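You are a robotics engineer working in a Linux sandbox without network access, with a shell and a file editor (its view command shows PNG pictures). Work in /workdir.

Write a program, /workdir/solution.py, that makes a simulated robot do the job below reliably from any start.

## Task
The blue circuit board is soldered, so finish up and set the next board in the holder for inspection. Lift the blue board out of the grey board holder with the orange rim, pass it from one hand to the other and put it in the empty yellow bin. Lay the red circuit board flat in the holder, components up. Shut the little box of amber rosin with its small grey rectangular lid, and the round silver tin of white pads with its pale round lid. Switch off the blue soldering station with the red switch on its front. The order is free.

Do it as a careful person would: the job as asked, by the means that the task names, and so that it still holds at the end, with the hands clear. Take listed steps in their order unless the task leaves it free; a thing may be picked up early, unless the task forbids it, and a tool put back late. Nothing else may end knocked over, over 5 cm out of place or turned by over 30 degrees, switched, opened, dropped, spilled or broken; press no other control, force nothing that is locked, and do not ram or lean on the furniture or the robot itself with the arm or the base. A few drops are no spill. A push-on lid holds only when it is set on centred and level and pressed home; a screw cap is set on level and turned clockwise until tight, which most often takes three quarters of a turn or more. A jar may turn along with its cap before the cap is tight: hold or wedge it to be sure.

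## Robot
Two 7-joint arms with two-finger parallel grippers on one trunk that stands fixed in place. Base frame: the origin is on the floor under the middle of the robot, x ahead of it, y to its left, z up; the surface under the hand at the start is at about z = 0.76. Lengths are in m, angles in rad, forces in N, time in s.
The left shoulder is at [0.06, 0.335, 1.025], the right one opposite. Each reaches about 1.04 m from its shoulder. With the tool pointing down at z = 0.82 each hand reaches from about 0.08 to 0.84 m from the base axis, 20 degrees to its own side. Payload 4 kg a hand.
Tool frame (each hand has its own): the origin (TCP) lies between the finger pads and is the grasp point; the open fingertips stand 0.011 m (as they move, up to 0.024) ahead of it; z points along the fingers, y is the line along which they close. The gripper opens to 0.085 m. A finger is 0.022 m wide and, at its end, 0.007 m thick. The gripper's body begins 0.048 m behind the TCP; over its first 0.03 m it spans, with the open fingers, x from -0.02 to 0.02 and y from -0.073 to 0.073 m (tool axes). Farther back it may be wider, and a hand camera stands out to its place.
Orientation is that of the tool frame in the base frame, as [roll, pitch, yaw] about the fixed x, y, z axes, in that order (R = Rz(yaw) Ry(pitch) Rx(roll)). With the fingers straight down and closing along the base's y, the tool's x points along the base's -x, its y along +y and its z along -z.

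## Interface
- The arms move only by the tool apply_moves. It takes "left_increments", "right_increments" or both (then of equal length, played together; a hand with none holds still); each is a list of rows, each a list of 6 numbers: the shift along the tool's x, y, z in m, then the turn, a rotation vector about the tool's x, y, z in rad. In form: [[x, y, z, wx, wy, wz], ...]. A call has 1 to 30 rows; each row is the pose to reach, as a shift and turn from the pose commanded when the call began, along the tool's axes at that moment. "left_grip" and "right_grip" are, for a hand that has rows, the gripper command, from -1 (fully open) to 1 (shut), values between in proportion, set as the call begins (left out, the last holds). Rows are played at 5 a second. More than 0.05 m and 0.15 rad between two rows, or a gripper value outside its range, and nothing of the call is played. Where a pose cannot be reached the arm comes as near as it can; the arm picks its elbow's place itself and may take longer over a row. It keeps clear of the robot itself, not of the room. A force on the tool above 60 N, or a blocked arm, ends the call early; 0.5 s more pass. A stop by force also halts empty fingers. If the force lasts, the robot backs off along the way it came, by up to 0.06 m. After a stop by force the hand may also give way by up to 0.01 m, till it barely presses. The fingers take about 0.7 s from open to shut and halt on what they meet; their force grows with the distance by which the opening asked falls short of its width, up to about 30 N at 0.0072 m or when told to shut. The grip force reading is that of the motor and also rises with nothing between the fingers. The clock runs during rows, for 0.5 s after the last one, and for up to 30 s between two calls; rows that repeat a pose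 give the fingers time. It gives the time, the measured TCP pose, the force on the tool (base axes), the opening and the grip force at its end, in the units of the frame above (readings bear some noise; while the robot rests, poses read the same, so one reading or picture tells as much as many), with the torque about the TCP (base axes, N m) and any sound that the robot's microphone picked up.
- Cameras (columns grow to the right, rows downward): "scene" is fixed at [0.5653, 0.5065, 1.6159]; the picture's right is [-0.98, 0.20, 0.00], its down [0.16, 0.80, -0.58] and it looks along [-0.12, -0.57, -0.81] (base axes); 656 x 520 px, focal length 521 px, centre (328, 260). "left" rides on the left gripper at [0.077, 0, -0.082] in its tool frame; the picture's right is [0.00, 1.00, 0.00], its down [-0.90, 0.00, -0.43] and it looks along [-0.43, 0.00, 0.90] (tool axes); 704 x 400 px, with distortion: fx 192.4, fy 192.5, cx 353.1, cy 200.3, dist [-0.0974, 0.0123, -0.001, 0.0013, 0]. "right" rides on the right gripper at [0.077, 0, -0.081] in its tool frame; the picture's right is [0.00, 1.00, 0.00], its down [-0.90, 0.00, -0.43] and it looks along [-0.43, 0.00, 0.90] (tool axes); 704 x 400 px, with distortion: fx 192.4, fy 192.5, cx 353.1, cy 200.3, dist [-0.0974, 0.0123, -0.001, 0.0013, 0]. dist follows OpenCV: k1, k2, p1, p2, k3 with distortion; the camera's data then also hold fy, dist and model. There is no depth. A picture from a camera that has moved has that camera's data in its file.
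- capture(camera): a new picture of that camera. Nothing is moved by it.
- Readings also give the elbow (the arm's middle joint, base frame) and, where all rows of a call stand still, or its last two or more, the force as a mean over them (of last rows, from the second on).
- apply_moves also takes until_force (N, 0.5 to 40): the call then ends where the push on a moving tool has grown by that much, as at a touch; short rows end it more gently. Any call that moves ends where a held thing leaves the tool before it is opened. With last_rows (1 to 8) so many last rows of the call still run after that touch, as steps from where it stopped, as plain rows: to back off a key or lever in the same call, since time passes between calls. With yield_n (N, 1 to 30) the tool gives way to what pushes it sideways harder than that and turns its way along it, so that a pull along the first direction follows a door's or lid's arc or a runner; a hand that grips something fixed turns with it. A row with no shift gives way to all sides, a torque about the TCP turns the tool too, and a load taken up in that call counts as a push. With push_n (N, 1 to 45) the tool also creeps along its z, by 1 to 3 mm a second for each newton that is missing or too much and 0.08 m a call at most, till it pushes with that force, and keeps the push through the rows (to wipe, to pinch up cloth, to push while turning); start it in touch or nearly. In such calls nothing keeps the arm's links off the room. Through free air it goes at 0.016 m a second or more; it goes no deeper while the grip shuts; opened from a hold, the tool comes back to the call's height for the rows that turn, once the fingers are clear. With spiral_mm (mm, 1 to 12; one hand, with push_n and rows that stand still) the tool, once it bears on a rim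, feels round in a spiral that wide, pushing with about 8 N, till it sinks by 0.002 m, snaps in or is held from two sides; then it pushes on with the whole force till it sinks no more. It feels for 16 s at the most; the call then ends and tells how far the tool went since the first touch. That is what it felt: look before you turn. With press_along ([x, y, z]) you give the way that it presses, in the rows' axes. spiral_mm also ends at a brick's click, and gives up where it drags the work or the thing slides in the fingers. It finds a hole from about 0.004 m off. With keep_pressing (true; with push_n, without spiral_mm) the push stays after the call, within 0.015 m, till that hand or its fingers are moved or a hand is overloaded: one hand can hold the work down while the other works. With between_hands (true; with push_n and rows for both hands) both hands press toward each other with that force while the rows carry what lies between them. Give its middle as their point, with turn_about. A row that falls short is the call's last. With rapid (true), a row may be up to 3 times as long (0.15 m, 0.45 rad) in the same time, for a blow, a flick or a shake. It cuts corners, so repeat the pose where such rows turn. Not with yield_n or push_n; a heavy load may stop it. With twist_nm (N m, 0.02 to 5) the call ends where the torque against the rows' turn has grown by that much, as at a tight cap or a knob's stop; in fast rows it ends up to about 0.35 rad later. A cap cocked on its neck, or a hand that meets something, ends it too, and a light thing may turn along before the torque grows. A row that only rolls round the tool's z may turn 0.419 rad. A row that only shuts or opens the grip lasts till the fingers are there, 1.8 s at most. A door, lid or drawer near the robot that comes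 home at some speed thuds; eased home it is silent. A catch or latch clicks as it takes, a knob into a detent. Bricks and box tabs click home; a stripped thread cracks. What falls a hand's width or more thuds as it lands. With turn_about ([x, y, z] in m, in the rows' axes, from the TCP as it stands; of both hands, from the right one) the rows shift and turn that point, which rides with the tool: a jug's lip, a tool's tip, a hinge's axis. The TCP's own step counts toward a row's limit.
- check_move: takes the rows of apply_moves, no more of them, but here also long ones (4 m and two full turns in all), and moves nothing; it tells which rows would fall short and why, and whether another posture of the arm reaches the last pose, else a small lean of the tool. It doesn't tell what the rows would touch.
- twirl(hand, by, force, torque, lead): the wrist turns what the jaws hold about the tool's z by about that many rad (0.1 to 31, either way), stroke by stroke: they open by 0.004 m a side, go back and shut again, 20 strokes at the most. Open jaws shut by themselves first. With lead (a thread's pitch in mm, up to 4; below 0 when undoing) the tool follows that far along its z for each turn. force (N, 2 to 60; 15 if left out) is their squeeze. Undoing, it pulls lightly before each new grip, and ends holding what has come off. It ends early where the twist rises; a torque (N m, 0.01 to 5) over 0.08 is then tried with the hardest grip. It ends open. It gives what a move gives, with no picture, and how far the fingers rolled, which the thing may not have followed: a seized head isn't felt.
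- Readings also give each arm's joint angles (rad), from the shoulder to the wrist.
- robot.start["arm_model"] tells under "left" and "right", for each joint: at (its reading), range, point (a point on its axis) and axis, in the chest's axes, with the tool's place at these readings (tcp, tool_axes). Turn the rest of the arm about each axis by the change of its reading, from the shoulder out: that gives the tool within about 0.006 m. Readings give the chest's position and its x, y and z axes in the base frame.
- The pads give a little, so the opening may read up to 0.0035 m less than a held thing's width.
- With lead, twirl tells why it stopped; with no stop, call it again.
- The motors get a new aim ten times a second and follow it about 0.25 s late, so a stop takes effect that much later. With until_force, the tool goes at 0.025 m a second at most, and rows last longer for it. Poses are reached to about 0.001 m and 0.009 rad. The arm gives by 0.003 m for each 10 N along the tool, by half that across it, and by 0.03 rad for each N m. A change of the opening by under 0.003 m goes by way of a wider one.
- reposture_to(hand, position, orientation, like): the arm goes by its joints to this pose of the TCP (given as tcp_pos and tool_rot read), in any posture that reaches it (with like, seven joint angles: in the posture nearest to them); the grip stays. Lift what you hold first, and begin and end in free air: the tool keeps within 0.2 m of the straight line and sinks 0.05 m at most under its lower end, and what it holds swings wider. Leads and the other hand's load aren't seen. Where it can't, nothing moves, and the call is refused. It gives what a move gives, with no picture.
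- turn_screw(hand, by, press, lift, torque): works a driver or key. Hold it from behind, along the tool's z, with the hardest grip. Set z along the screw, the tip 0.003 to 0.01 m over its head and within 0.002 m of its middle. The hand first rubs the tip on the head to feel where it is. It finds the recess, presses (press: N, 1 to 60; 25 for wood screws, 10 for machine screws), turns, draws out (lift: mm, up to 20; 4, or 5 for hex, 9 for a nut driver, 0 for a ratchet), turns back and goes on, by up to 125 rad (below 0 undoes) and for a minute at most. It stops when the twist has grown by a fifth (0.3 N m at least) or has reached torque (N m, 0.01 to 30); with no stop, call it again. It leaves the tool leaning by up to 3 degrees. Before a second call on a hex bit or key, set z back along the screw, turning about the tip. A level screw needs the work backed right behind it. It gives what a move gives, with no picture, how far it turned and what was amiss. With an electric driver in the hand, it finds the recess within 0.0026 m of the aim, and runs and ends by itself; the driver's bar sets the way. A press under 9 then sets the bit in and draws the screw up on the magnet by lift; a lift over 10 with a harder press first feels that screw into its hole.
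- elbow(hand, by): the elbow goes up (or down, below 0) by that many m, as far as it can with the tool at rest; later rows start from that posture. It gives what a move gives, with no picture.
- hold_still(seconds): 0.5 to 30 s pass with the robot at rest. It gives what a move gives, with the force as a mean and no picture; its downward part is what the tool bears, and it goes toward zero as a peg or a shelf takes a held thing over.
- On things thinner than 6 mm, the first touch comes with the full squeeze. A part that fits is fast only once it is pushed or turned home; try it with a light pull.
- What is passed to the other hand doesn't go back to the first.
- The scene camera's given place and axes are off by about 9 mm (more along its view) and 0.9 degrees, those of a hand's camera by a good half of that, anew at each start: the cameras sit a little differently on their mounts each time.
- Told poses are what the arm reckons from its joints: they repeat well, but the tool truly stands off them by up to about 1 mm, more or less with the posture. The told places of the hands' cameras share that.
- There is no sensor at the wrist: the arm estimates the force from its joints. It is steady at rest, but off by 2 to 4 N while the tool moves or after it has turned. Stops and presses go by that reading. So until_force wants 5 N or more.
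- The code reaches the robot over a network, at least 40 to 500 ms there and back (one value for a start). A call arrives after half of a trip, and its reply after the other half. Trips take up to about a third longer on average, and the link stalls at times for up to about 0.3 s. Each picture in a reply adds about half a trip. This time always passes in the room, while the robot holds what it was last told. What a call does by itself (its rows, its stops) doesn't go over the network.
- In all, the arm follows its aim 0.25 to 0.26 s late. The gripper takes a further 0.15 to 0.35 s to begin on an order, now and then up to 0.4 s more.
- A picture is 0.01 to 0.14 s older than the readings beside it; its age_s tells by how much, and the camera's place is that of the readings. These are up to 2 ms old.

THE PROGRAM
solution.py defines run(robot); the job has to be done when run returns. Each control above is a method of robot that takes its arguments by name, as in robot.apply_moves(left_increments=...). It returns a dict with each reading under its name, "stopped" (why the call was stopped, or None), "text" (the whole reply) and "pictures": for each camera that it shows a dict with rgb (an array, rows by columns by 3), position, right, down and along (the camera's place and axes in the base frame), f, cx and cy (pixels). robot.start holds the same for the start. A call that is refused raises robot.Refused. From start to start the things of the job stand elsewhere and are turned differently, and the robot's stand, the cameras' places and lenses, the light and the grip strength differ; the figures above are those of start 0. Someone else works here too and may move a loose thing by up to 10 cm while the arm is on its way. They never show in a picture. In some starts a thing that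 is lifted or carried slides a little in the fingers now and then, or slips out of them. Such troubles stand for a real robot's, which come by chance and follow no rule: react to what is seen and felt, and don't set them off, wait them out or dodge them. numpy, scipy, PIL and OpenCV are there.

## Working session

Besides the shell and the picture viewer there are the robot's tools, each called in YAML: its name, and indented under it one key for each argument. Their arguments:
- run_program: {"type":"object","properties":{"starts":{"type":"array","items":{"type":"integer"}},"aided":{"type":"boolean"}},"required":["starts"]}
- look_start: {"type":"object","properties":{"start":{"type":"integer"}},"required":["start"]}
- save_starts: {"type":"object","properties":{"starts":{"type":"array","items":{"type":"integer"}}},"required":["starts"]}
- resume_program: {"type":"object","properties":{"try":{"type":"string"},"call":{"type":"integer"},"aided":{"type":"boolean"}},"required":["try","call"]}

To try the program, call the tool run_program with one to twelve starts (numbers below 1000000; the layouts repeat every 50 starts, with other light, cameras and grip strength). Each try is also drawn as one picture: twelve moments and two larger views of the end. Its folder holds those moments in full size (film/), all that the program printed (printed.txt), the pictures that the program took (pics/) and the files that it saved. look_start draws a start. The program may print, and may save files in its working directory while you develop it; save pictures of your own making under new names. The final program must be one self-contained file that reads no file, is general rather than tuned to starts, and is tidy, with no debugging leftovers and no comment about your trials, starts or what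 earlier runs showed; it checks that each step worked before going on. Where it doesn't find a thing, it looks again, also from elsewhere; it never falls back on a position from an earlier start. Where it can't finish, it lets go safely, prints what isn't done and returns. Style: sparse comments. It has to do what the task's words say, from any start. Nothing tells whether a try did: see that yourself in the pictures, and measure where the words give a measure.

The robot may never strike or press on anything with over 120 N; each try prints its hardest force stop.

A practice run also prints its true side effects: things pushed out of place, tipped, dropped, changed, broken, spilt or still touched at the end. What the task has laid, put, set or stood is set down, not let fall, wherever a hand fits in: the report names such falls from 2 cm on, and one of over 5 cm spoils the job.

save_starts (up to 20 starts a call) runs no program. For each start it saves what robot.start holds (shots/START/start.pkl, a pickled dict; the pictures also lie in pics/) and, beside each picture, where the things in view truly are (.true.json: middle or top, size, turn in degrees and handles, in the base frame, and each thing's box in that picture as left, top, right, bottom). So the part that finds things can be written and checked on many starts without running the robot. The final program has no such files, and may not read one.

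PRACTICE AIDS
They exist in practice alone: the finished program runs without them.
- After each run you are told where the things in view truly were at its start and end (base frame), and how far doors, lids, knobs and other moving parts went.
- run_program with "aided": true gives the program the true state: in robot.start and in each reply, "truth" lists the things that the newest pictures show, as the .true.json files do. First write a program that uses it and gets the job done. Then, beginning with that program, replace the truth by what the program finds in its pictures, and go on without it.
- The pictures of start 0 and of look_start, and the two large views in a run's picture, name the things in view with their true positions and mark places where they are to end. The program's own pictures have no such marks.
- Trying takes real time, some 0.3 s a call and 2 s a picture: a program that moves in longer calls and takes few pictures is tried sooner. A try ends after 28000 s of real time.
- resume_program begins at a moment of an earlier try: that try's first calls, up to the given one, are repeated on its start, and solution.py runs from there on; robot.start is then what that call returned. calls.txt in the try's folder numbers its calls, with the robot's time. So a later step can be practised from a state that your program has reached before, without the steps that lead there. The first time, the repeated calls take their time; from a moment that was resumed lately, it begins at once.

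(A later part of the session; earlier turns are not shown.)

run_program:
  starts: [0,33]
  aided: true

```text
start 0: the program crashed; ended at 3 s after 1 calls; force stops 0; side effects: none; picture: runs/010_start0/film.png
truly, at the start (base frame, m): blue power board middle [0.58, 0.07, 0.779], turned -90.0 degrees; yellow parts bin middle [0.324, 0.282, 0.79], turned 0.0 degrees; salvaged circuit board middle [0.366, -0.043, 0.765], turned 174.0 degrees; board holder bed top [0.58, 0.07, 0.774], turned -90.0 degrees; rosin box middle [0.562, -0.375, 0.766], turned 11.0 degrees; alcohol pad tin middle [0.448, 0.087, 0.771], turned 40.0 degrees; soldering station switch middle [0.743, 0.084, 0.803], turned to 12.0 degrees (shut -12.0, open 12.0); laptop fan wheel middle [0.349, -0.254, 0.785], turned to 0.0 degrees (shut 0.0, open 360.0); battery lock slider middle [0.309, -0.231, 0.791], slid to 0.0 (shut 0.0, open 0.003); card reader middle [0.526, -0.19, 0.764], turned 77.0 degrees; drive caddy middle [0.466, -0.294, 0.785], turned -96.0 degrees; dust brush middle [0.524, 0.008, 0.765], turned 90.0 degrees; alcohol tin lid middle [0.32, 0.07, 0.761], turned -90.0 degrees; board holder middle [0.58, 0.07, 0.77], turned -90.0 degrees; rosin box lid middle [0.59, -0.28, 0.762], turned -90.0 degrees; iron cord middle [0.62, 0.195, 0.771]
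truly, at the end (base frame, m): blue power board middle [0.58, 0.07, 0.779], turned -90.0 degrees; yellow parts bin middle [0.324, 0.282, 0.79], turned 0.0 degrees; salvaged circuit board middle [0.366, -0.043, 0.765], turned 174.0 degrees; board holder bed top [0.58, 0.07, 0.774], turned -90.0 degrees; rosin box middle [0.562, -0.375, 0.766], turned 11.0 degrees; alcohol pad tin middle [0.448, 0.087, 0.771], turned 40.0 degrees; soldering station switch middle [0.743, 0.084, 0.803], turned to 12.0 degrees (shut -12.0, open 12.0); solder reel middle [0.45, 0.463, 0.793], turned -90.0 degrees; pad plus key middle [0.37, 0.55, 0.778], slid to -0.0 (shut 0.0, open 0.003); pad minus key middle [0.399, 0.55, 0.778], slid to -0.0 (shut 0.0, open 0.003); pad enter key middle [0.332, 0.55, 0.777], slid to -0.0 (shut 0.0, open 0.003); pad six key middle [0.361, 0.569, 0.777], slid to -0.0 (shut 0.0, open 0.003); pad nine key middle [0.38, 0.569, 0.778], slid to -0.0 (shut 0.0, open 0.003); pad three key middle [0.342, 0.569, 0.777], slid to -0.0 (shut 0.0, open 0.003); pad star key middle [0.399, 0.569, 0.778], slid to -0.0 (shut 0.0, open 0.003); pad full stop key middle [0.322, 0.569, 0.776], slid to -0.0 (shut 0.0, open 0.003)
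truly, parts that move: soldering station switch turns from -12 (shut) to 12 (open) degrees: 12 at the start, 12 to 12 on the way, 12 at the end; laptop fan wheel turns from 0 (shut) to 360 (open) degrees: 0 at the start, 0 to 0 on the way, 0 at the end; battery lock slider slides from 0 (shut) to 3 (open) mm: 0 at the start, 0 to 0 on the way, 0 at the end; pad plus key slides from 0 (shut) to 3 (open) mm: -0 at the start, -0 to -0 on the way, -0 at the end; pad minus key slides from 0 (shut) to 3 (open) mm: -0 at the start, -0 to -0 on the way, -0 at the end; pad enter key slides from 0 (shut) to 3 (open) mm: -0 at the start, -0 to -0 on the way, -0 at the end; pad six key slides from 0 (shut) to 3 (open) mm: -0 at the start, -0 to -0 on the way, -0 at the end; pad nine key slides from 0 (shut) to 3 (open) mm: -0 at the start, -0 to -0 on the way, -0 at the end
and).rise(SAFE)
    ~~~~~~~~^^^^^^
  File "solution.py", line 568, in use
    self.park(self.left if hand is self.right else self.right)
    ~~~~~~~~~^^^^^^^^^^^^^^^^^^^^^^^^^^^^^^^^^^^^^^^^^^^^^^^^^
  File "solution.py", line 565, in park
    hand.move(PARK[hand.side], 0.045)
    ~~~~~~~~~^^^^^^^^^^^^^^^^^^^^^^^^
  File "solution.py", line 209, in move
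    stopped = self.play(self.line(goal, step, swing) + [goal], opening)
  File "solution.py", line 191, in play
    stopped = self.call("apply_moves", **options)["stopped"]
              ~~~~~~~~~^^^^^^^^^^^^^^^^^^^^^^^^^^
  File "solution.py", line 177, in call
    reply = getattr(self.robot, control)(**arguments)
  File "solution.py", line 1078, in f
    s.say(s.n,'%.0fs'%o['t'],h[0],who,' '.join('%.1f'%(x*1000) for x in o[h+'_tcp_pos']),'|',*['%.2f'%x for x in o[h+'_tool_rot']],'F',*o[h+'_ft_force'],'w %.1f'%(o[h+'_width']*1000),'q',*['%.1f'%x for x in o[h+'_joint angles']],*ex)
    ~~~~~^^^^^^^^^^^^^^^^^^^^^^^^^^^^^^^^^^^^^^^^^^^^^^^^^^^^^^^^^^^^^^^^^^^^^^^^^^^^^^^^^^^^^^^^^^^^^^^^^^^^^^^^^^^^^^^^^^^^^^^^^^^^^^^^^^^^^^^^^^^^^^^^^^^^^^^^^^^^^^^^^^^^^^^^^^^^^^^^^^^^^^^^^^^^^^^^^^^^^^^^^^^^^^^^^^^^^^^^^^^^^^^^
  File "solution.py", line 1059, in say
    print(*a,file=s.f)
    ~~~~~^^^^^^^^^^^^^
TypeError: print() got an unexpected keyword argument 'file'

During handling of the above exception, another exception occurred:

Traceback (most recent call last):
  File "solution.py", line 1114, in run
    except Exception: L.say(_tb.format_exc())
                      ~~~~~^^^^^^^^^^^^^^^^^^
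  File "solution.py", line 1059, in say
    print(*a,file=s.f)
    ~~~~~^^^^^^^^^^^^^
TypeError: print() got an unexpected keyword argument 'file'

During handling of the above exception, another exception occurred:

Traceback (most recent call last):
  File "solution.py", line 1117, in run
    if n in L.T: L.true(n)
                 ~~~~~~^^^
  File "solution.py", line 1062, in true
    if say: s.say('   TRUE',n,[t.get(k) for k in('centre','yaw','tilt','foot_top_z','now')])
            ~~~~~^^^^^^^^^^^^^^^^^^^^^^^^^^^^^^^^^^^^^^^^^^^^^^^^^^^^^^^^^^^^^^^^^^^^^^^^^^^
  File "solution.py", line 1059, in say
    print(*a,file=s.f)
    ~~~~~^^^^^^^^^^^^^
TypeError: print() got an unexpected keyword argument 'file'

start 33: the program crashed; ended at 3 s after 1 calls; force stops 0; side effects: none; picture: runs/010_start33/film.png
truly, at the start (base frame, m): blue power board middle [0.63, 0.17, 0.779], turned -90.0 degrees; yellow parts bin middle [0.382, 0.279, 0.79], turned -93.0 degrees; salvaged circuit board middle [0.393, 0.021, 0.765], turned 172.0 degrees; board holder bed top [0.63, 0.17, 0.774], turned -90.0 degrees; rosin box middle [0.68, -0.232, 0.766], turned 62.0 degrees; alcohol pad tin middle [0.413, 0.105, 0.771], turned 83.0 degrees; soldering station switch middle [0.793, 0.184, 0.803], turned to 12.0 degrees (shut -12.0, open 12.0); alcohol tin lid middle [0.37, 0.17, 0.761], turned -90.0 degrees; rechargeable cell middle [0.628, 0.381, 0.767], turned -113.0 degrees; dust brush middle [0.574, 0.108, 0.765], turned 90.0 degrees; board holder middle [0.63, 0.17, 0.77], turned -90.0 degrees; iron cord middle [0.67, 0.295, 0.771]; rechargeable cell middle [0.616, 0.414, 0.767], turned -82.0 degrees; battery lock slider middle [0.359, -0.131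, 0.791], slid to 0.0 (shut 0.0, open 0.003); laptop fan wheel middle [0.399, -0.154, 0.785], turned to 0.0 degrees (shut 0.0, open 360.0); soldering iron middle [0.756, 0.34, 0.803], turned -90.0 degrees
truly, at the end (base frame, m): blue power board middle [0.63, 0.17, 0.779], turned -90.0 degrees; yellow parts bin middle [0.382, 0.279, 0.79], turned -93.0 degrees; salvaged circuit board middle [0.393, 0.021, 0.765], turned 172.0 degrees; board holder bed top [0.63, 0.17, 0.774], turned -90.0 degrees; rosin box middle [0.68, -0.232, 0.766], turned 62.0 degrees; alcohol pad tin middle [0.413, 0.105, 0.771], turned 83.0 degrees; soldering station switch middle [0.793, 0.184, 0.803], turned to 12.0 degrees (shut -12.0, open 12.0); solder reel middle [0.5, 0.563, 0.793], turned -90.0 degrees; pad enter key middle [0.382, 0.65, 0.777], slid to -0.0 (shut 0.0, open 0.003); pad plus key middle [0.42, 0.65, 0.778], slid to -0.0 (shut 0.0, open 0.003); pad minus key middle [0.449, 0.65, 0.778], slid to -0.0 (shut 0.0, open 0.003); pad full stop key middle [0.373, 0.669, 0.776], slid to -0.0 (shut 0.0, open 0.003); pad three key middle [0.392, 0.669, 0.777], slid to -0.0 (shut 0.0, open 0.003); pad six key middle [0.411, 0.669, 0.777], slid to -0.0 (shut 0.0, open 0.003); pad nine key middle [0.43, 0.669, 0.778], slid to -0.0 (shut 0.0, open 0.003); pad star key middle [0.449, 0.669, 0.778], slid to -0.0 (shut 0.0, open 0.003)
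truly, parts that move: soldering station switch turns from -12 (shut) to 12 (open) degrees: 12 at the start, 12 to 12 on the way, 12 at the end; battery lock slider slides from 0 (shut) to 3 (open) mm: 0 at the start, 0 to 0 on the way, 0 at the end; laptop fan wheel turns from 0 (shut) to 360 (open) degrees: 0 at the start, 0 to 0 on the way, 0 at the end; pad enter key slides from 0 (shut) to 3 (open) mm: -0 at the start, -0 to -0 on the way, -0 at the end; pad plus key slides from 0 (shut) to 3 (open) mm: -0 at the start, -0 to -0 on the way, -0 at the end; pad minus key slides from 0 (shut) to 3 (open) mm: -0 at the start, -0 to -0 on the way, -0 at the end; pad full stop key slides from 0 (shut) to 3 (open) mm: -0 at the start, -0 to -0 on the way, -0 at the end; pad three key slides from 0 (shut) to 3 (open) mm: -0 at the start, -0 to -0 on the way, -0 at the end
and).rise(SAFE)
    ~~~~~~~~^^^^^^
  File "solution.py", line 568, in use
    self.park(self.left if hand is self.right else self.right)
    ~~~~~~~~~^^^^^^^^^^^^^^^^^^^^^^^^^^^^^^^^^^^^^^^^^^^^^^^^^
  File "solution.py", line 565, in park
    hand.move(PARK[hand.side], 0.045)
    ~~~~~~~~~^^^^^^^^^^^^^^^^^^^^^^^^
  File "solution.py", line 209, in move
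    stopped = self.play(self.line(goal, step, swing) + [goal], opening)
  File "solution.py", line 191, in play
    stopped = self.call("apply_moves", **options)["stopped"]
              ~~~~~~~~~^^^^^^^^^^^^^^^^^^^^^^^^^^
  File "solution.py", line 177, in call
    reply = getattr(self.robot, control)(**arguments)
  File "solution.py", line 1078, in f
    s.say(s.n,'%.0fs'%o['t'],h[0],who,' '.join('%.1f'%(x*1000) for x in o[h+'_tcp_pos']),'|',*['%.2f'%x for x in o[h+'_tool_rot']],'F',*o[h+'_ft_force'],'w %.1f'%(o[h+'_width']*1000),'q',*['%.1f'%x for x in o[h+'_joint angles']],*ex)
    ~~~~~^^^^^^^^^^^^^^^^^^^^^^^^^^^^^^^^^^^^^^^^^^^^^^^^^^^^^^^^^^^^^^^^^^^^^^^^^^^^^^^^^^^^^^^^^^^^^^^^^^^^^^^^^^^^^^^^^^^^^^^^^^^^^^^^^^^^^^^^^^^^^^^^^^^^^^^^^^^^^^^^^^^^^^^^^^^^^^^^^^^^^^^^^^^^^^^^^^^^^^^^^^^^^^^^^^^^^^^^^^^^^^^^
  File "solution.py", line 1059, in say
    print(*a,file=s.f)
    ~~~~~^^^^^^^^^^^^^
TypeError: print() got an unexpected keyword argument 'file'

During handling of the above exception, another exception occurred:

Traceback (most recent call last):
  File "solution.py", line 1114, in run
    except Exception: L.say(_tb.format_exc())
                      ~~~~~^^^^^^^^^^^^^^^^^^
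  File "solution.py", line 1059, in say
    print(*a,file=s.f)
    ~~~~~^^^^^^^^^^^^^
TypeError: print() got an unexpected keyword argument 'file'

During handling of the above exception, another exception occurred:

Traceback (most recent call last):
  File "solution.py", line 1117, in run
    if n in L.T: L.true(n)
                 ~~~~~~^^^
  File "solution.py", line 1062, in true
    if say: s.say('   TRUE',n,[t.get(k) for k in('centre','yaw','tilt','foot_top_z','now')])
            ~~~~~^^^^^^^^^^^^^^^^^^^^^^^^^^^^^^^^^^^^^^^^^^^^^^^^^^^^^^^^^^^^^^^^^^^^^^^^^^^
  File "solution.py", line 1059, in say
    print(*a,file=s.f)
    ~~~~~^^^^^^^^^^^^^
TypeError: print() got an unexpected keyword argument 'file'
```

```bash
cd /workdir && cat mk.sh && cat dev/log.py dev/wrap.py && wc -l src/*.py
```

```text
cd /workdir; if [ "$1" = final ]; then cat src/[a-z]_*.py > solution.py; else cat src/[a-z]_*.py dev/log.py dev/wrap.py $1 > solution.py; fi; python3 -c "import solution"

import pickle as _pk, sys as _sys, traceback as _tb
class Log:
    def __init__(s, robot):
        s.r=robot; s.start=robot.start; s.Refused=robot.Refused; s.T={}; s.shots=[]; s.state=dict(robot.start); s.n=0; s.note(robot.start)
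        s.f=open('log.txt','w')
    def note(s,o):
        for t in o.get('truth') or []: s.T[t['name']]=t
    def say(s,*a):
        print(*a,file=s.f)
    def true(s,n,say=True):
        t=s.T[n]
        if say: s.say('   TRUE',n,[t.get(k) for k in('centre','yaw','tilt','foot_top_z','now')])
        return shift(t['centre'][0],t['centre'][1],t['foot_top_z'][0] if 'foot_top_z' in t else t['centre'][2])@turn(z=np.radians(t.get('yaw') or 0))
    def __getattr__(s,name):
        def f(**k):
            s.n+=1
            who='<'.join(x.name for x in _tb.extract_stack()[-2:-8:-1] if x.name not in('call','play','run','<module>','<lambda>','<listcomp>','_run_code','go','attempt','rec','ml','_run_module_code','run_path','main'))
            try: o=getattr(s.r,name)(**k)
            except Exception as e:
                s.say(s.n,who,'REFUSED',e); raise
            s.note(o); s.state.update(o)
            if name=='capture':
                c=k['camera']; p=dict(o['pictures'][c]); p['rgb']=cv2.imencode('.png',np.asarray(p['rgb']))[1]; p.update(cam=c,n=s.n,who=who,truth=dict(s.T),state={a:b for a,b in s.state.items() if a not in('pictures','text','arm_model','truth')})
                s.shots.append(p); s.say(s.n,'PIC',c,who)
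            else:
                h=k.get('hand') or ('left' if 'left_increments' in k else 'right')
                ex=[l[:110] for l in o['text'].split('\n') if l.strip() and not l.startswith(('t:','left_','right_','chest','left joints','right joints','truth'))]
                s.say(s.n,'%.0fs'%o['t'],h[0],who,' '.join('%.1f'%(x*1000) for x in o[h+'_tcp_pos']),'|',*['%.2f'%x for x in o[h+'_tool_rot']],'F',*o[h+'_ft_force'],'w %.1f'%(o[h+'_width']*1000),'q',*['%.1f'%x for x in o[h+'_joint angles']],*ex)
            return o
        return f
    def close(s):
        _pk.dump(s.shots,open('shots.pkl','wb')); s.f.close(); print(' '*3000)

_run=run
_NAMES={'blue board':'blue power board','red board':'salvaged circuit board','board holder':'board holder','yellow bin':'yellow parts bin','tin':'alcohol pad tin','tin lid':'alcohol tin lid','rosin box':'rosin box','rosin lid':'rosin box lid','red switch':'soldering station switch','brush':'dust brush'}
def run(robot):
    global print, fit
    L=Log(robot); _p=print; last={}
    def print(*a):
        if str(a[0]).strip(): L.say('!!',*a)
        _p(*a)
    def cmp(tag,thing,pose):
        n=_NAMES.get(thing.name); x=''
        if pose is None: return L.say('  ##',tag,thing.name,'NONE',last.pop(thing,None))
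        if n in L.T:
            t=L.T[n]; h=(t.get('size') or [0,0,0])[2]
            x='ERR %.1f %.1f %.1f yaw %.1f truetilt %s'%(*(at(pose,(0,0,h/2))-t['centre'])*1000,0 if thing.round else np.degrees(wrap(4*(yaw_of(pose)-np.radians(t.get('yaw') or 0)))/4),t.get('tilt'))
        L.say('  ##',tag,thing.name,'%.1f %.1f %.1f yaw %.1f tilt %.1f'%(*at(pose)*1000,np.degrees(yaw_of(pose)),np.degrees(tilt_of(pose))),x,'shares',last.pop(thing,[])[:8])
    _f=fit
    def fit(views,thing,*a,**k):
        o=_f(views,thing,*a,**k); last.setdefault(thing,[]).append(round(float(o[1]),2))
        who=_tb.extract_stack()[-2].name
        if who not in('search','<listcomp>','measure_load'): cmp('fit:'+who,thing,o[0])
        return o
    _r=Bench.recognise
    def rec(s,views,thing,*a,**k):
        o=_r(s,views,thing,*a,**k); cmp('rec',thing,o); return o
    Bench.recognise=rec
    _m=Bench.measure_load
    def ml(s,hand,*a,**k):
        h0=hand.held; o=_m(s,hand,*a,**k); L.say('  ## slid',(six_of(hand.held@inv(h0))[3:]*57.3).round(1),((at(hand.held)-at(h0))*1000).round(1)); cmp('held',hand.load,hand.pose@hand.held); return o
    Bench.measure_load=ml
    try: _run(L)
    except Exception: L.say(_tb.format_exc())
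    finally:
        for n in _NAMES.values():
            if n in L.T: L.true(n)
        L.close()
   78 src/a_geometry.py
  171 src/b_hand.py
  107 src/c_camera.py
  184 src/d_things.py
  232 src/e_bench.py
  277 src/g_job.py
 1049 total
```

```bash
cd /workdir && cat src/a_geometry.py src/b_hand.py
```

```text
"""Finish up at the soldering bench: swap the boards, shut both containers, switch the station off.

Poses are 4x4 frames in the base frame. A thing's frame lies in the middle of its underside.
"""
import itertools

import cv2
import numpy as np
from scipy import ndimage
from scipy.optimize import least_squares
from scipy.spatial.transform import Rotation

TABLE = 0.76
PI = np.pi
FLIP = np.diag([-1.0, 1.0, -1.0, 1.0])
norm, inv = np.linalg.norm, np.linalg.inv


class Setback(Exception):
    """A step did not go as planned; it may be tried again after a new look."""


# ---------------------------------------------------------------- geometry

def shift(x=0.0, y=0.0, z=0.0):
    frame = np.eye(4)
    frame[:3, 3] = x, y, z
    return frame


def turn(x=0.0, y=0.0, z=0.0):
    frame = np.eye(4)
    frame[:3, :3] = cv2.Rodrigues(np.array([x, y, z], float))[0]
    return frame


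def nudge(six):
    return shift(*six[:3]) @ turn(*six[3:])


def six_of(frame):
    return np.r_[frame[:3, 3], Rotation.from_matrix(frame[:3, :3]).as_rotvec()]


def at(frame, points=(0.0, 0.0, 0.0)):
    return np.asarray(points) @ frame[:3, :3].T + frame[:3, 3]


def wrap(angle):
    return (angle + PI) % (2 * PI) - PI


def bearing(vector):
    return np.arctan2(vector[1], vector[0])


def yaw_of(frame):
    return bearing(frame[:, 0])


def tilt_of(frame):
    return np.arccos(np.clip(frame[2, 2], -1, 1))


def down(position, yaw, tilt=0.0):
    """Fingers down, the camera behind them as seen along yaw; tilt > 0 lowers the camera."""
    return shift(*position) @ turn(z=yaw) @ turn(y=-tilt) @ FLIP


def at_height(frame, z):
    return shift(z=z - frame[2, 3]) @ frame


def tip(width):
    """How far the fingertips stand ahead of the TCP at this opening."""
    return 0.0111 + 0.955 * (np.sqrt(0.0571 ** 2 - (width / 2 - 0.0049) ** 2) - 0.043)


# ---------------------------------------------------------------- arms

def finger_points(width, side):
    """Cross-sections of one finger in the tool frame, from its tip to its knuckle."""
    knuckle = 0.063 - 0.38 * width
    levels = [(0.011, 0.007, tip(width)), (0.011, 0.013, tip(width) - 0.02), (0.0135, 0.027, tip(width) - 0.045),
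              (0.02, knuckle, -0.05), (0.02, knuckle, -0.07)]
    return np.array([[(x, side * (width / 2 + y), z) for x in (-half, half) for y in (0, thick)]
                     for half, thick, z in levels])


def hand_points(width):
    """Points on the whole hand in the tool frame: fingers, wrist, camera and its mount."""
    fingers = [np.linspace(a, b, 4).reshape(-1, 3) for side in (-1, 1)
               for levels in [finger_points(width, side)] for a, b in zip(levels, levels[1:])]
    wrist = [(0.046 * np.cos(a), 0.046 * np.sin(a), -z) for a in np.arange(12) * PI / 6 for z in np.arange(0.08, 0.36, 0.025)]
    blocks = [(x, side * y, -z) for side in (-1, 0, 1) for x, y, z in
              [(-0.055, 0.025, 0.075), (-0.055, 0.025, 0.11), (0.06, 0.018, 0.08), (0.085, 0.018, 0.068),
               (0.105, 0.018, 0.085), (0.11, 0.018, 0.115), (0.085, 0.046, 0.135), (0.085, 0.046, 0.165)]]
    return np.vstack([*fingers, wrist, blocks])


class Chain:
    """Kinematics of one arm."""

    def __init__(self, model, chest):
        self.home = np.array(model["at"])
        self.low, self.high = np.array(model["range"]).T
        self.points = at(chest, model["point"])
        self.axes = np.array(model["axis"]) @ chest[:3, :3].T
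        self.tool = chest @ shift(*model["tcp"])
        self.tool[:3, :3] = Rotation.from_matrix(chest[:3, :3] @ np.array(model["tool_axes"]).T).as_matrix()
        self.shoulder = self.points[1]

    def forward(self, angles):
        moved, points, axes = np.eye(4), [], []
        for point, axis, angle in zip(self.points, self.axes, angles - self.home):
            points.append(at(moved, point))
            axes.append(moved[:3, :3] @ axis)
            moved = moved @ turn(*axis * angle)
            moved[:3, 3] += points[-1] - at(moved, point)
        return moved @ self.tool, np.array(points), np.array(axes)

    def heading(self, frame):
        return bearing(at(frame, (0, 0, -0.31)) - self.shoulder)

    def split(self, frame):
        """A tool pose as position, lean and yaw, the yaw unwound as the last joint's range asks."""
        x, y, z, w = Rotation.from_matrix((frame @ FLIP)[:3, :3]).as_quat()
        heading = self.heading(frame)
        yaw = heading + (2 * np.arctan2(z, w) - heading) % (2 * PI)
        return np.r_[at(frame), six_of(frame @ FLIP @ turn(z=-yaw))[3:5], yaw]

    def solve(self, frame, margin=0.15):
        """Joint angles with the elbow up, or None if the pose is out of easy reach."""
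        heading, side = self.heading(frame), self.axes[0, 2]
        roll = (self.split(frame)[5] - heading - PI) * self.axes[6, 2]
        angles = np.array([heading * side, 0.7, 0.0, 1.2, 0.0, 1.0, roll])
        for _ in range(40):
            tool, points, axes = self.forward(angles)
            miss = np.r_[at(frame) - at(tool), 0.3 * six_of(frame @ inv(tool))[3:]]
            if norm(miss) < 2e-4:
                return angles
            jacobian = np.vstack([np.cross(axes, at(tool) - points).T, 0.3 * axes.T])
            jacobian[:, 2] = 0
            step = jacobian.T @ np.linalg.solve(jacobian @ jacobian.T + 1e-4 * np.eye(6), miss)
            angles = np.clip(angles + step / max(1, abs(step).max() / 0.4), self.low + margin, self.high - margin)
        return None


class Hand:
    def __init__(self, robot, side, readings):
        self.robot, self.side, self.readings = robot, side, readings
        chest = shift(*readings["chest position"])
        chest[:3, :3] = np.array(readings["chest axes"]).T
        self.chain = Chain(readings["arm_model"][side], chest)
        self.aim = self.pose
        self.mount = np.zeros(6)
        self.heard = []
        self.survey = []
        self.load = self.held = self.held_width = None

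    @property
    def pose(self):
        frame = shift(*self.readings[self.side + "_tcp_pos"])
        frame[:3, :3] = Rotation.from_euler("xyz", self.readings[self.side + "_tool_rot"]).as_matrix()
        return frame

    @property
    def width(self):
        return self.readings[self.side + "_width"]

    @property
    def angles(self):
        return np.array(self.readings[self.side + "_joint angles"])

    def call(self, control, **arguments):
        try:
            reply = getattr(self.robot, control)(**arguments)
        except self.robot.Refused as refusal:
            raise Setback(f"{control} was refused: {refusal}") from refusal
        self.readings.update(reply)
        self.heard += [line for line in reply["text"].splitlines() if line.startswith("heard")]
        return reply

    def play(self, frames, opening=None, **options):
        """Run through the poses, one a row. Returns why the robot stopped early, or None."""
        if opening is not None:
            options[self.side + "_grip"] = float(np.clip(1 - 2 * opening / 0.085, -1, 1))
        for first in range(0, len(frames), 30):
            part = frames[first:first + 30]
            options[self.side + "_increments"] = [six_of(inv(self.aim) @ frame).tolist() for frame in part]
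            stopped = self.call("apply_moves", **options)["stopped"]
            self.aim = part[-1] if not stopped and self.is_at(part[-1], 0.002) else self.pose
            if stopped:
                return stopped
        return None

    def is_at(self, frame, within):
        miss = six_of(inv(frame) @ self.pose)
        return norm(miss[:3]) < within and norm(miss[3:]) < 12 * within

    def line(self, goal, step, swing=0.13, begin=None):
        begin, end = self.chain.split(self.aim if begin is None else begin), self.chain.split(goal)
        wound = self.chain.heading(self.aim) + PI + self.angles[6] * self.chain.axes[6, 2]
        begin[5] = wound + wrap(begin[5] - wound)
        rows = int(max(norm((end - begin)[:3]) / step, norm((end - begin)[3:]) / swing)) + 1
        return [shift(*p[:3]) @ turn(*p[3:5]) @ turn(z=p[5]) @ FLIP for p in np.linspace(begin, end, rows + 1)[1:]]

    def move(self, goal, step=0.03, opening=None, swing=0.13):
        stopped = self.play(self.line(goal, step, swing) + [goal], opening)
        if not stopped and not self.is_at(goal, 0.002):
            stopped = self.play(self.line(goal, step) + [goal])
        if stopped or not self.is_at(goal, 0.004):
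            raise Setback(f"the {self.side} hand did not arrive ({stopped or 'out of reach'})")

    def settle(self, goal):
        """Move there, then cancel what the joints' friction leaves over by coming down anew."""
        self.move(goal, 0.015)
        for _ in range(2):
            miss = (at(goal, (0, 0, 0.02)) - at(self.pose, (0, 0, 0.02)))[:2]
            if norm(miss) > 0.0005:
                self.play([shift(*miss, z) @ self.aim for z in (0.008, 0.008, 0.004, 0, 0)])

    def rise(self, z, step=0.03):
        if self.pose[2, 3] < z - 0.002:
            self.play(self.line(at_height(self.aim, z), step))

    def feel(self, goal, force=5, step=0.002):
        """Move slowly toward the goal; true if something was touched on the way."""
        return self.play(self.line(goal, step, 0.03), until_force=force) is not None

    def grip(self, opening):
        self.play([self.aim] * 3, opening)
        return self.width

    def press(self, force):
        self.play([self.aim] * 8, push_n=force)

    def swing_to(self, goal):
        angles = self.chain.solve(goal)
        if angles is None:
            raise Setback("a pose is out of reach")
        self.call("reposture_to", hand=self.side, position=at(goal).tolist(), like=angles.tolist(),
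                  orientation=Rotation.from_matrix(goal[:3, :3]).as_euler("xyz").tolist())
        self.aim = goal if self.is_at(goal, 0.002) else self.pose

    def reaches(self, *frames):
        return all(self.chain.solve(frame) is not None for frame in frames)
```

```bash
cd /workdir && cat src/c_camera.py src/d_things.py
```

```text
# ---------------------------------------------------------------- cameras

class View:
    """One picture of a hand's camera."""

    def __init__(self, hand, picture):
        self.hand, self.tool, self.width = hand, hand.pose, hand.width
        self.told = shift(*picture["position"])
        self.told[:3, :3] = Rotation.from_matrix(np.array([picture[k] for k in ("right", "down", "along")]).T).as_matrix()
        self.lens = np.array([[picture["f"], 0, picture["cx"]], [0, picture["fy"], picture["cy"]], [0, 0, 1]])
        self.distortion = np.array(picture["dist"], float)
        rgb = np.asarray(picture["rgb"], np.float32)
        cast = np.median((rgb / (rgb.mean(2, keepdims=True) + 1e-3))[:240:4, ::4], (0, 1))
        self.rgb = rgb / np.clip(cast, 0.8, 1.2)
        self.take_mount()

    def take_mount(self):
        self.frame = self.told @ nudge(self.hand.mount)
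        self.open = np.zeros(self.rgb.shape[:2], np.float32)
        self.open[3:int(self.project(at(self.tool, (0.02, 0, -0.048)))[1]), 3:-3] = 1
        for side in (-1, 1):
            levels = finger_points(self.width, side)
            for pair in zip(levels, levels[1:]):
                self.hide(at(self.tool, np.vstack(pair)))

    def hide(self, points):
        hull = cv2.convexHull(np.round(self.project(points)).astype(np.int32))
        cv2.fillConvexPoly(self.open, hull, 0)
        cv2.polylines(self.open, [hull], True, 0, 5)

    def project(self, points):
        x, y, z = np.moveaxis(at(inv(self.frame), points), -1, 0)
        z = np.maximum(z, np.hypot(x, y) / 3.2 + 1e-9)
        x, y = x / z, y / z
        k1, k2, p1, p2, k3 = self.distortion
        r = x * x + y * y
        gain = 1 + r * (k1 + r * (k2 + r * k3))
        bent = np.stack([x * gain + 2 * p1 * x * y + p2 * (r + 2 * x * x),
                         y * gain + 2 * p2 * x * y + p1 * (r + 2 * y * y)], -1)
        return bent * np.diag(self.lens)[:2] + self.lens[:2, 2]

    def detail(self, points):
        sight = points - at(self.frame)
        return (abs(sight[..., 2]) + 0.01) / norm(sight, axis=-1) ** 3

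    def rays(self, pixels):
        """Unit rays in the camera's frame."""
        flat = cv2.undistortPointsIter(np.array(pixels, float).reshape(-1, 1, 2), self.lens, self.distortion,
                                       None, None, (3, 60, 1e-9)).reshape(-1, 2)
        rays = np.c_[flat, np.ones(len(flat))]
        return rays / norm(rays, axis=1, keepdims=True)


def sample(image, pixels):
    return cv2.remap(image, pixels.astype(np.float32), None, cv2.INTER_LINEAR)


def grid(plane, half, cell):
    x, y = (np.arange(-round(h / cell), round(h / cell) + 1) * cell for h in np.broadcast_to(half, 2))
    return at(plane, np.stack(np.broadcast_arrays(x[:, None], y, 0.0), -1))


def fuse(views, points, feature):
    """A feature of the colours at these points, as a mean in which near and square-on views count most."""
    total = weights = 0
    for view in views:
        pixels = view.project(points)
        weight = sample(view.open, pixels) * view.detail(points) ** 1.5
        total, weights = total + feature(sample(view.rgb, pixels)) * weight, weights + weight
    return (total / np.where(weights > 0, weights, np.nan)).astype(np.float32)


def calibrate(views):
    """How the camera truly sits on its mount, from bench features seen in several views."""
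    sift, features, pairs = cv2.SIFT_create(contrastThreshold=0.02), [], []
    for view in views:
        eye = view.frame
        cell = (eye[2, 3] - TABLE) / 250
        points = grid(shift(*at(eye, (0, 0, 200 * cell))[:2], TABLE + 0.005), 350 * cell, cell)
        pixels = view.project(points)
        top = np.clip(sample(view.rgb.mean(2), pixels), 0, 255).astype(np.uint8)
        keys, codes = sift.detectAndCompute(top, sample(cv2.erode(view.open, np.ones((25, 25))), pixels).astype(np.uint8))
        if len(keys) > 10:
            places = points[0, 0] + np.array([(key.pt[1] - 0.25, key.pt[0] - 0.25, 0) for key in keys]) * cell
            features.append((view.told, places, view.rays(view.project(places)), codes))
    for index, (eye, places, rays, codes) in enumerate(features):
        for eye2, places2, rays2, codes2 in features[:index]:
            same = np.array([(a.queryIdx, a.trainIdx) for a, b in cv2.BFMatcher().knnMatch(codes, codes2, k=2)
                             if a.distance < 0.7 * b.distance and norm(places[a.queryIdx] - places2[a.trainIdx]) < 0.03])
            if len(same) > 5 and norm(at(eye) - at(eye2)) > 0.03:
                pairs.append((eye, rays[same[:, 0]], eye2, rays2[same[:, 1]]))

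    def misses(mount):
        out = [mount[:3] * 60, mount[3:] * 30]
        for eye, rays, eye2, rays2 in pairs:
            eye, eye2 = eye @ nudge(mount), eye2 @ nudge(mount)
            a, b, base = rays @ eye[:3, :3].T, rays2 @ eye2[:3, :3].T, at(eye2) - at(eye)
            out.append(200 * np.cross(a, b) @ base / np.hypot(norm(np.cross(base, a), axis=1), norm(np.cross(base, b), axis=1)))
        return np.concatenate(out)

    rough = least_squares(misses, np.zeros(6), loss="soft_l1", x_scale=0.01)
    fine = least_squares(misses, rough.x, loss="cauchy", f_scale=0.3, x_scale=0.01)
    if (abs(fine.fun) < 0.6).sum() < 100:
        raise Setback("the camera's mount could not be measured")
    return fine.x


# ---------------------------------------------------------------- things

class Thing:
    """A rectangle or disc of one colour, `top` above the thing's underside.

    hue is (degrees, spread), or None for what is merely paler than the bench. Where the sides
    have that colour too, it reaches down to the height `skirt`. The thing counts as seen when
    the share `sure` of its outline matches.
    """

    def __init__(self, name, size, top, hue=None, skirt=None, body=None, sure=0.8):
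        self.name, self.top, self.hue, self.sure = name, top, hue, sure
        self.round = np.isscalar(size)
        self.half = np.broadcast_to(size, 2) / 2
        self.skirt = top if skirt is None else skirt
        self.body = np.array(body or (*2 * self.half, top))

    def outline(self, count):
        """Points on the edge and their outward normals."""
        if self.round:
            angles = np.arange(count) * 2 * PI / count
            normals = np.c_[np.cos(angles), np.sin(angles), np.zeros(count)]
            return normals * self.half[0], normals
        along = np.tile(np.linspace(-0.8, 0.8, count // 4), 4)[:, None]
        normals = np.repeat([(1.0, 0, 0), (0, 1, 0), (-1, 0, 0), (0, -1, 0)], count // 4, axis=0)
        return (normals + along * normals[:, [1, 0, 2]]) * (*self.half, 0), normals

    def strength(self, rgb):
        if self.hue is None:
            return rgb.min(-1)
        hue, saturation, value = cv2.split(cv2.cvtColor(rgb, cv2.COLOR_RGB2HSV))
        off = abs((hue - self.hue[0] + 180) % 360 - 180)
        return np.clip(2.5 - 2 * off / self.hue[1], 0, 1) * saturation * value

    def likeness(self, rgb):
        if self.hue is None:
            return 2.5 * np.log(self.strength(rgb) + 8)
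        return np.clip((self.strength(rgb) / (rgb.max(-1) + 15) - 0.12) / 0.25, 0, 1)

    def distance(self, pose, points):
        local = at(inv(pose @ shift(z=self.body[2] / 2)), points)
        flat = norm(local[..., :2], axis=-1, keepdims=True) if self.round else abs(local[..., :2])
        beyond = np.concatenate([flat - self.body[:flat.shape[-1]] / 2, abs(local[..., 2:]) - self.body[2] / 2], -1)
        return norm(np.maximum(beyond, 0), axis=-1) + np.minimum(beyond.max(-1), 0)


BLUE = Thing("blue board", (0.076, 0.046), 0.0016, (212, 22), sure=0.6)
RED = Thing("red board", (0.0693, 0.0525), 0.0016, (358, 18), sure=0.55)
HOLDER = Thing("board holder", (0.0922, 0.0617), 0.020, (27, 12), skirt=0.017, body=(0.11, 0.08, 0.026), sure=0.65)
BIN = Thing("yellow bin", (0.18, 0.125), 0.06, (49, 13), skirt=0.0, sure=0.7)
TIN = Thing("tin", 0.0591, 0.022, body=(0.063, 0.063, 0.026), sure=0.6)
TIN_LID = Thing("tin lid", 0.0625, 0.003, sure=0.7)
ROSIN = Thing("rosin box", (0.031, 0.0139), 0.0125, (28, 18), body=(0.034, 0.017, 0.013))
ROSIN_LID = Thing("rosin lid", (0.0337, 0.0168), 0.004)
STATION = Thing("soldering station", (0.135, 0.112), 0.09, (208, 22), skirt=0.002, sure=0.5)
SWITCH = Thing("red switch", (0.021, 0.0125), 0.004, (0, 20), sure=0.6)
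MONITOR = Thing("monitor", (0.03, 0.46), 0.28)

BED = 0.014
BIN_FLOOR = 0.004


def scan(views, thing, plane, half, count=5):
    """The likeliest poses of the thing on a plane, by how well its outline shows."""
    cell = max(0.0015, thing.half[0] / 20)
    picture = fuse(views, grid(plane @ shift(z=thing.top), half + thing.half[0] * 1.5, cell), thing.likeness)
    picture = cv2.GaussianBlur(picture, (0, 0), 0.7)
    points, normals = thing.outline(24)
    pad = int(norm(thing.half) / cell) + 3
    padded = np.pad(picture, pad, mode="edge")

    def seen_at(offsets):
        return [padded[i:i + picture.shape[0], j:j + picture.shape[1]]
                for i, j in np.round(offsets[:, :2] / cell).astype(int) + pad]

    best, yaws = np.full(picture.shape, -9.0), np.zeros(picture.shape)
    for yaw in [0.0] if thing.round else np.arange(0, PI, 1.75 * cell / thing.half[0]):
        inner, outer = (seen_at(at(turn(z=yaw), points + side * 1.5 * cell * normals)) for side in (-1, 1))
        steps = [cv2.patchNaNs(np.minimum(a - b, 1 + 0.05 * (a - b)), 0.15) for a, b in zip(inner, outer)]
        sides = np.array([sum(steps[k:k + 3]) / 3 for k in range(0, 24, 3)])
        score = 0.7 * sides.mean(0) + 0.3 * sides.min(0)
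        yaws[score > best] = yaw
        best = np.maximum(best, score)
    peaks = np.argwhere((best == ndimage.maximum_filter(best, 11)) & (best > 0.2))
    peaks = sorted(peaks, key=lambda peak: -best[tuple(peak)])[:count]
    return [plane @ shift(*(peak - np.array(picture.shape) // 2) * cell) @ turn(z=yaws[tuple(peak)]) for peak in peaks]


def find_edges(view, thing, pose, span):
    """Outline points in view, where their edge lies in the picture, its normal, and whether there is one."""
    points, normals = thing.outline(64)
    facing = ((at(inv(pose) @ view.frame) - points) * normals).sum(1) > 0
    points[:, 2] = np.where(facing, thing.skirt, thing.top)
    pixels = view.project(at(pose, points))
    along = view.project(at(pose, points + 1e-4 * np.cross((0, 0, 1), normals))) - pixels
    along /= norm(along, axis=1, keepdims=True) + 1e-12
    outward = along[:, ::-1] * (-1, 1)
    offsets = np.arange(-span - 2, span + 2.1, 0.25)
    line = pixels[:, None] + offsets[:, None] * outward[:, None]
    profile = thing.strength(sum(sample(view.rgb, line + k * along[:, None]) for k in (-1, 0, 1)) / 3)
    fall = profile[:, :-8] - profile[:, 8:]
    level = profile[:, :-8] + profile[:, 8:] if thing.hue is None else profile.max(1, keepdims=True)
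    contrast = (fall / (level + 25))[:, 4:-4]
    window = contrast.argmax(1)[:, None] + np.arange(9)
    weights = np.take_along_axis(np.maximum(fall, 1e-3), window, 1) ** 2
    found = (weights * offsets[window + 4]).sum(1) / weights.sum(1)
    shown = sample(view.open, pixels[None])[0] > 0.99
    return points[shown], (pixels + found[:, None] * outward)[shown], outward[shown], contrast.max(1)[shown] > 0.05


LYING = (0.02, 0.02, 0.0003, 0.001, 0.001, 0.5)
ASKEW = (0.02, 0.02, 0.004, 0.1, 0.1, 0.5)


def fit(views, thing, guess, slack=LYING, held=False):
    """Refine a pose on the thing's edges. Returns it with the share of the outline that matches.

    A held thing's pose is in the tool frame. slack tells how far each of its six ways may give.
    """
    carriers = [view.tool if held else np.eye(4) for view in views]
    change = np.zeros(6)

    def misses(six):
        return np.concatenate([((view.project(at(carrier @ guess @ nudge(six), points)) - pixels) * normals).sum(1)
                               for view, carrier, (points, pixels, normals, _) in zip(views, carriers, edges)])

    for span in (max(3, 70 * thing.half[0]), 2.5, 1.5):
        edges = [find_edges(view, thing, carrier @ guess @ nudge(change), span) for view, carrier in zip(views, carriers)]
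        real = np.concatenate([edge[3] for edge in edges])
        change = least_squares(lambda six: np.r_[np.arctan(misses(six)[real] * 2 / span) * span / 2, six / slack],
                               change, x_scale=0.01, max_nfev=12).x
    matching = real & (abs(misses(change)) < max(0.9, 25 * thing.half[0]))
    return guess @ nudge(change), matching.sum() / max(len(matching), 32)


def best_views(views, pose, count=3):
    def worth(view):
        return view.detail(at(pose)) * sample(view.open, view.project(at(pose))[None, None])[0, 0]
    return sorted(views, key=worth)[-count:]


def search(views, thing, plane, half, slack=LYING):
    """The best pose of the thing within `half` of the plane's origin, with its matching share."""
    fits = [fit(best_views(views, guess), thing, guess, slack) for guess in scan(views, thing, plane, np.array(half))]
    ranked = [(share - 0.06 * rank, rank) for rank, (_, share) in enumerate(fits)]
    return fits[max(ranked)[1]] if fits else (None, 0.0)


def capacitor(board):
    return np.array([0.009 - board.half[0], board.half[1] - 0.008, 0.0])


def right_way_round(views, board, pose):
    """A board's outline leaves a half turn open: its bright socket and dark chip settle it."""
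    def brightness(frame):
        spot = frame @ shift(*board.half - 0.009, 0.005)
        return np.nanmean(fuse(best_views(views, pose), grid(spot, 0.002, 0.001), lambda rgb: np.log(rgb[..., 1] + 8)))
    return max((pose, pose @ turn(z=PI)), key=brightness)


def find_monitor(views):
    """The monitor's pose from the lower edge of its lit screen, or None. Its y runs to the left end."""
    screen_height, border, best = TABLE + 0.08, 0.02, np.zeros((0, 3))
    for view in views:
        lit = cv2.morphologyEx((view.rgb.min(2) > 150).astype(np.uint8), cv2.MORPH_OPEN, np.ones((5, 5)))
        _, labels, stats, _ = cv2.connectedComponentsWithStats(lit)
        for label in np.flatnonzero(stats[:, cv2.CC_STAT_AREA] > 9000)[1:]:
            edge = cv2.findContours((labels == label).astype(np.uint8), cv2.RETR_EXTERNAL, cv2.CHAIN_APPROX_NONE)[0][0]
            rays = view.rays(edge) @ view.frame[:3, :3].T
            rays = rays[rays[:, 2] < -0.15]
            points = at(view.frame) + rays * (screen_height - view.frame[2, 3]) / rays[:, 2:]
            for a, b in zip(points[::10], points[40::10]):
                across = np.cross(b - a, (0, 0, 1)) / (norm(b - a) + 1e-9)
                behind = (points - a) @ across * np.sign(across[0])
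                if abs(across[0]) > 0.8 and (behind < -0.01).mean() < 0.05 and (abs(behind) < 0.003).sum() > len(best):
                    best = points[abs(behind) < 0.003]
    if len(best) < 80:
        return None
    yaw = -np.arctan(np.polyfit(best[:, 1], best[:, 0], 1)[0])
    line = shift(*best.mean(0)) @ turn(z=yaw)
    left_end = at(inv(line), best)[:, 1].max() + border
    return line @ shift(MONITOR.half[0] - 0.002, left_end - MONITOR.half[1], -0.03)
```

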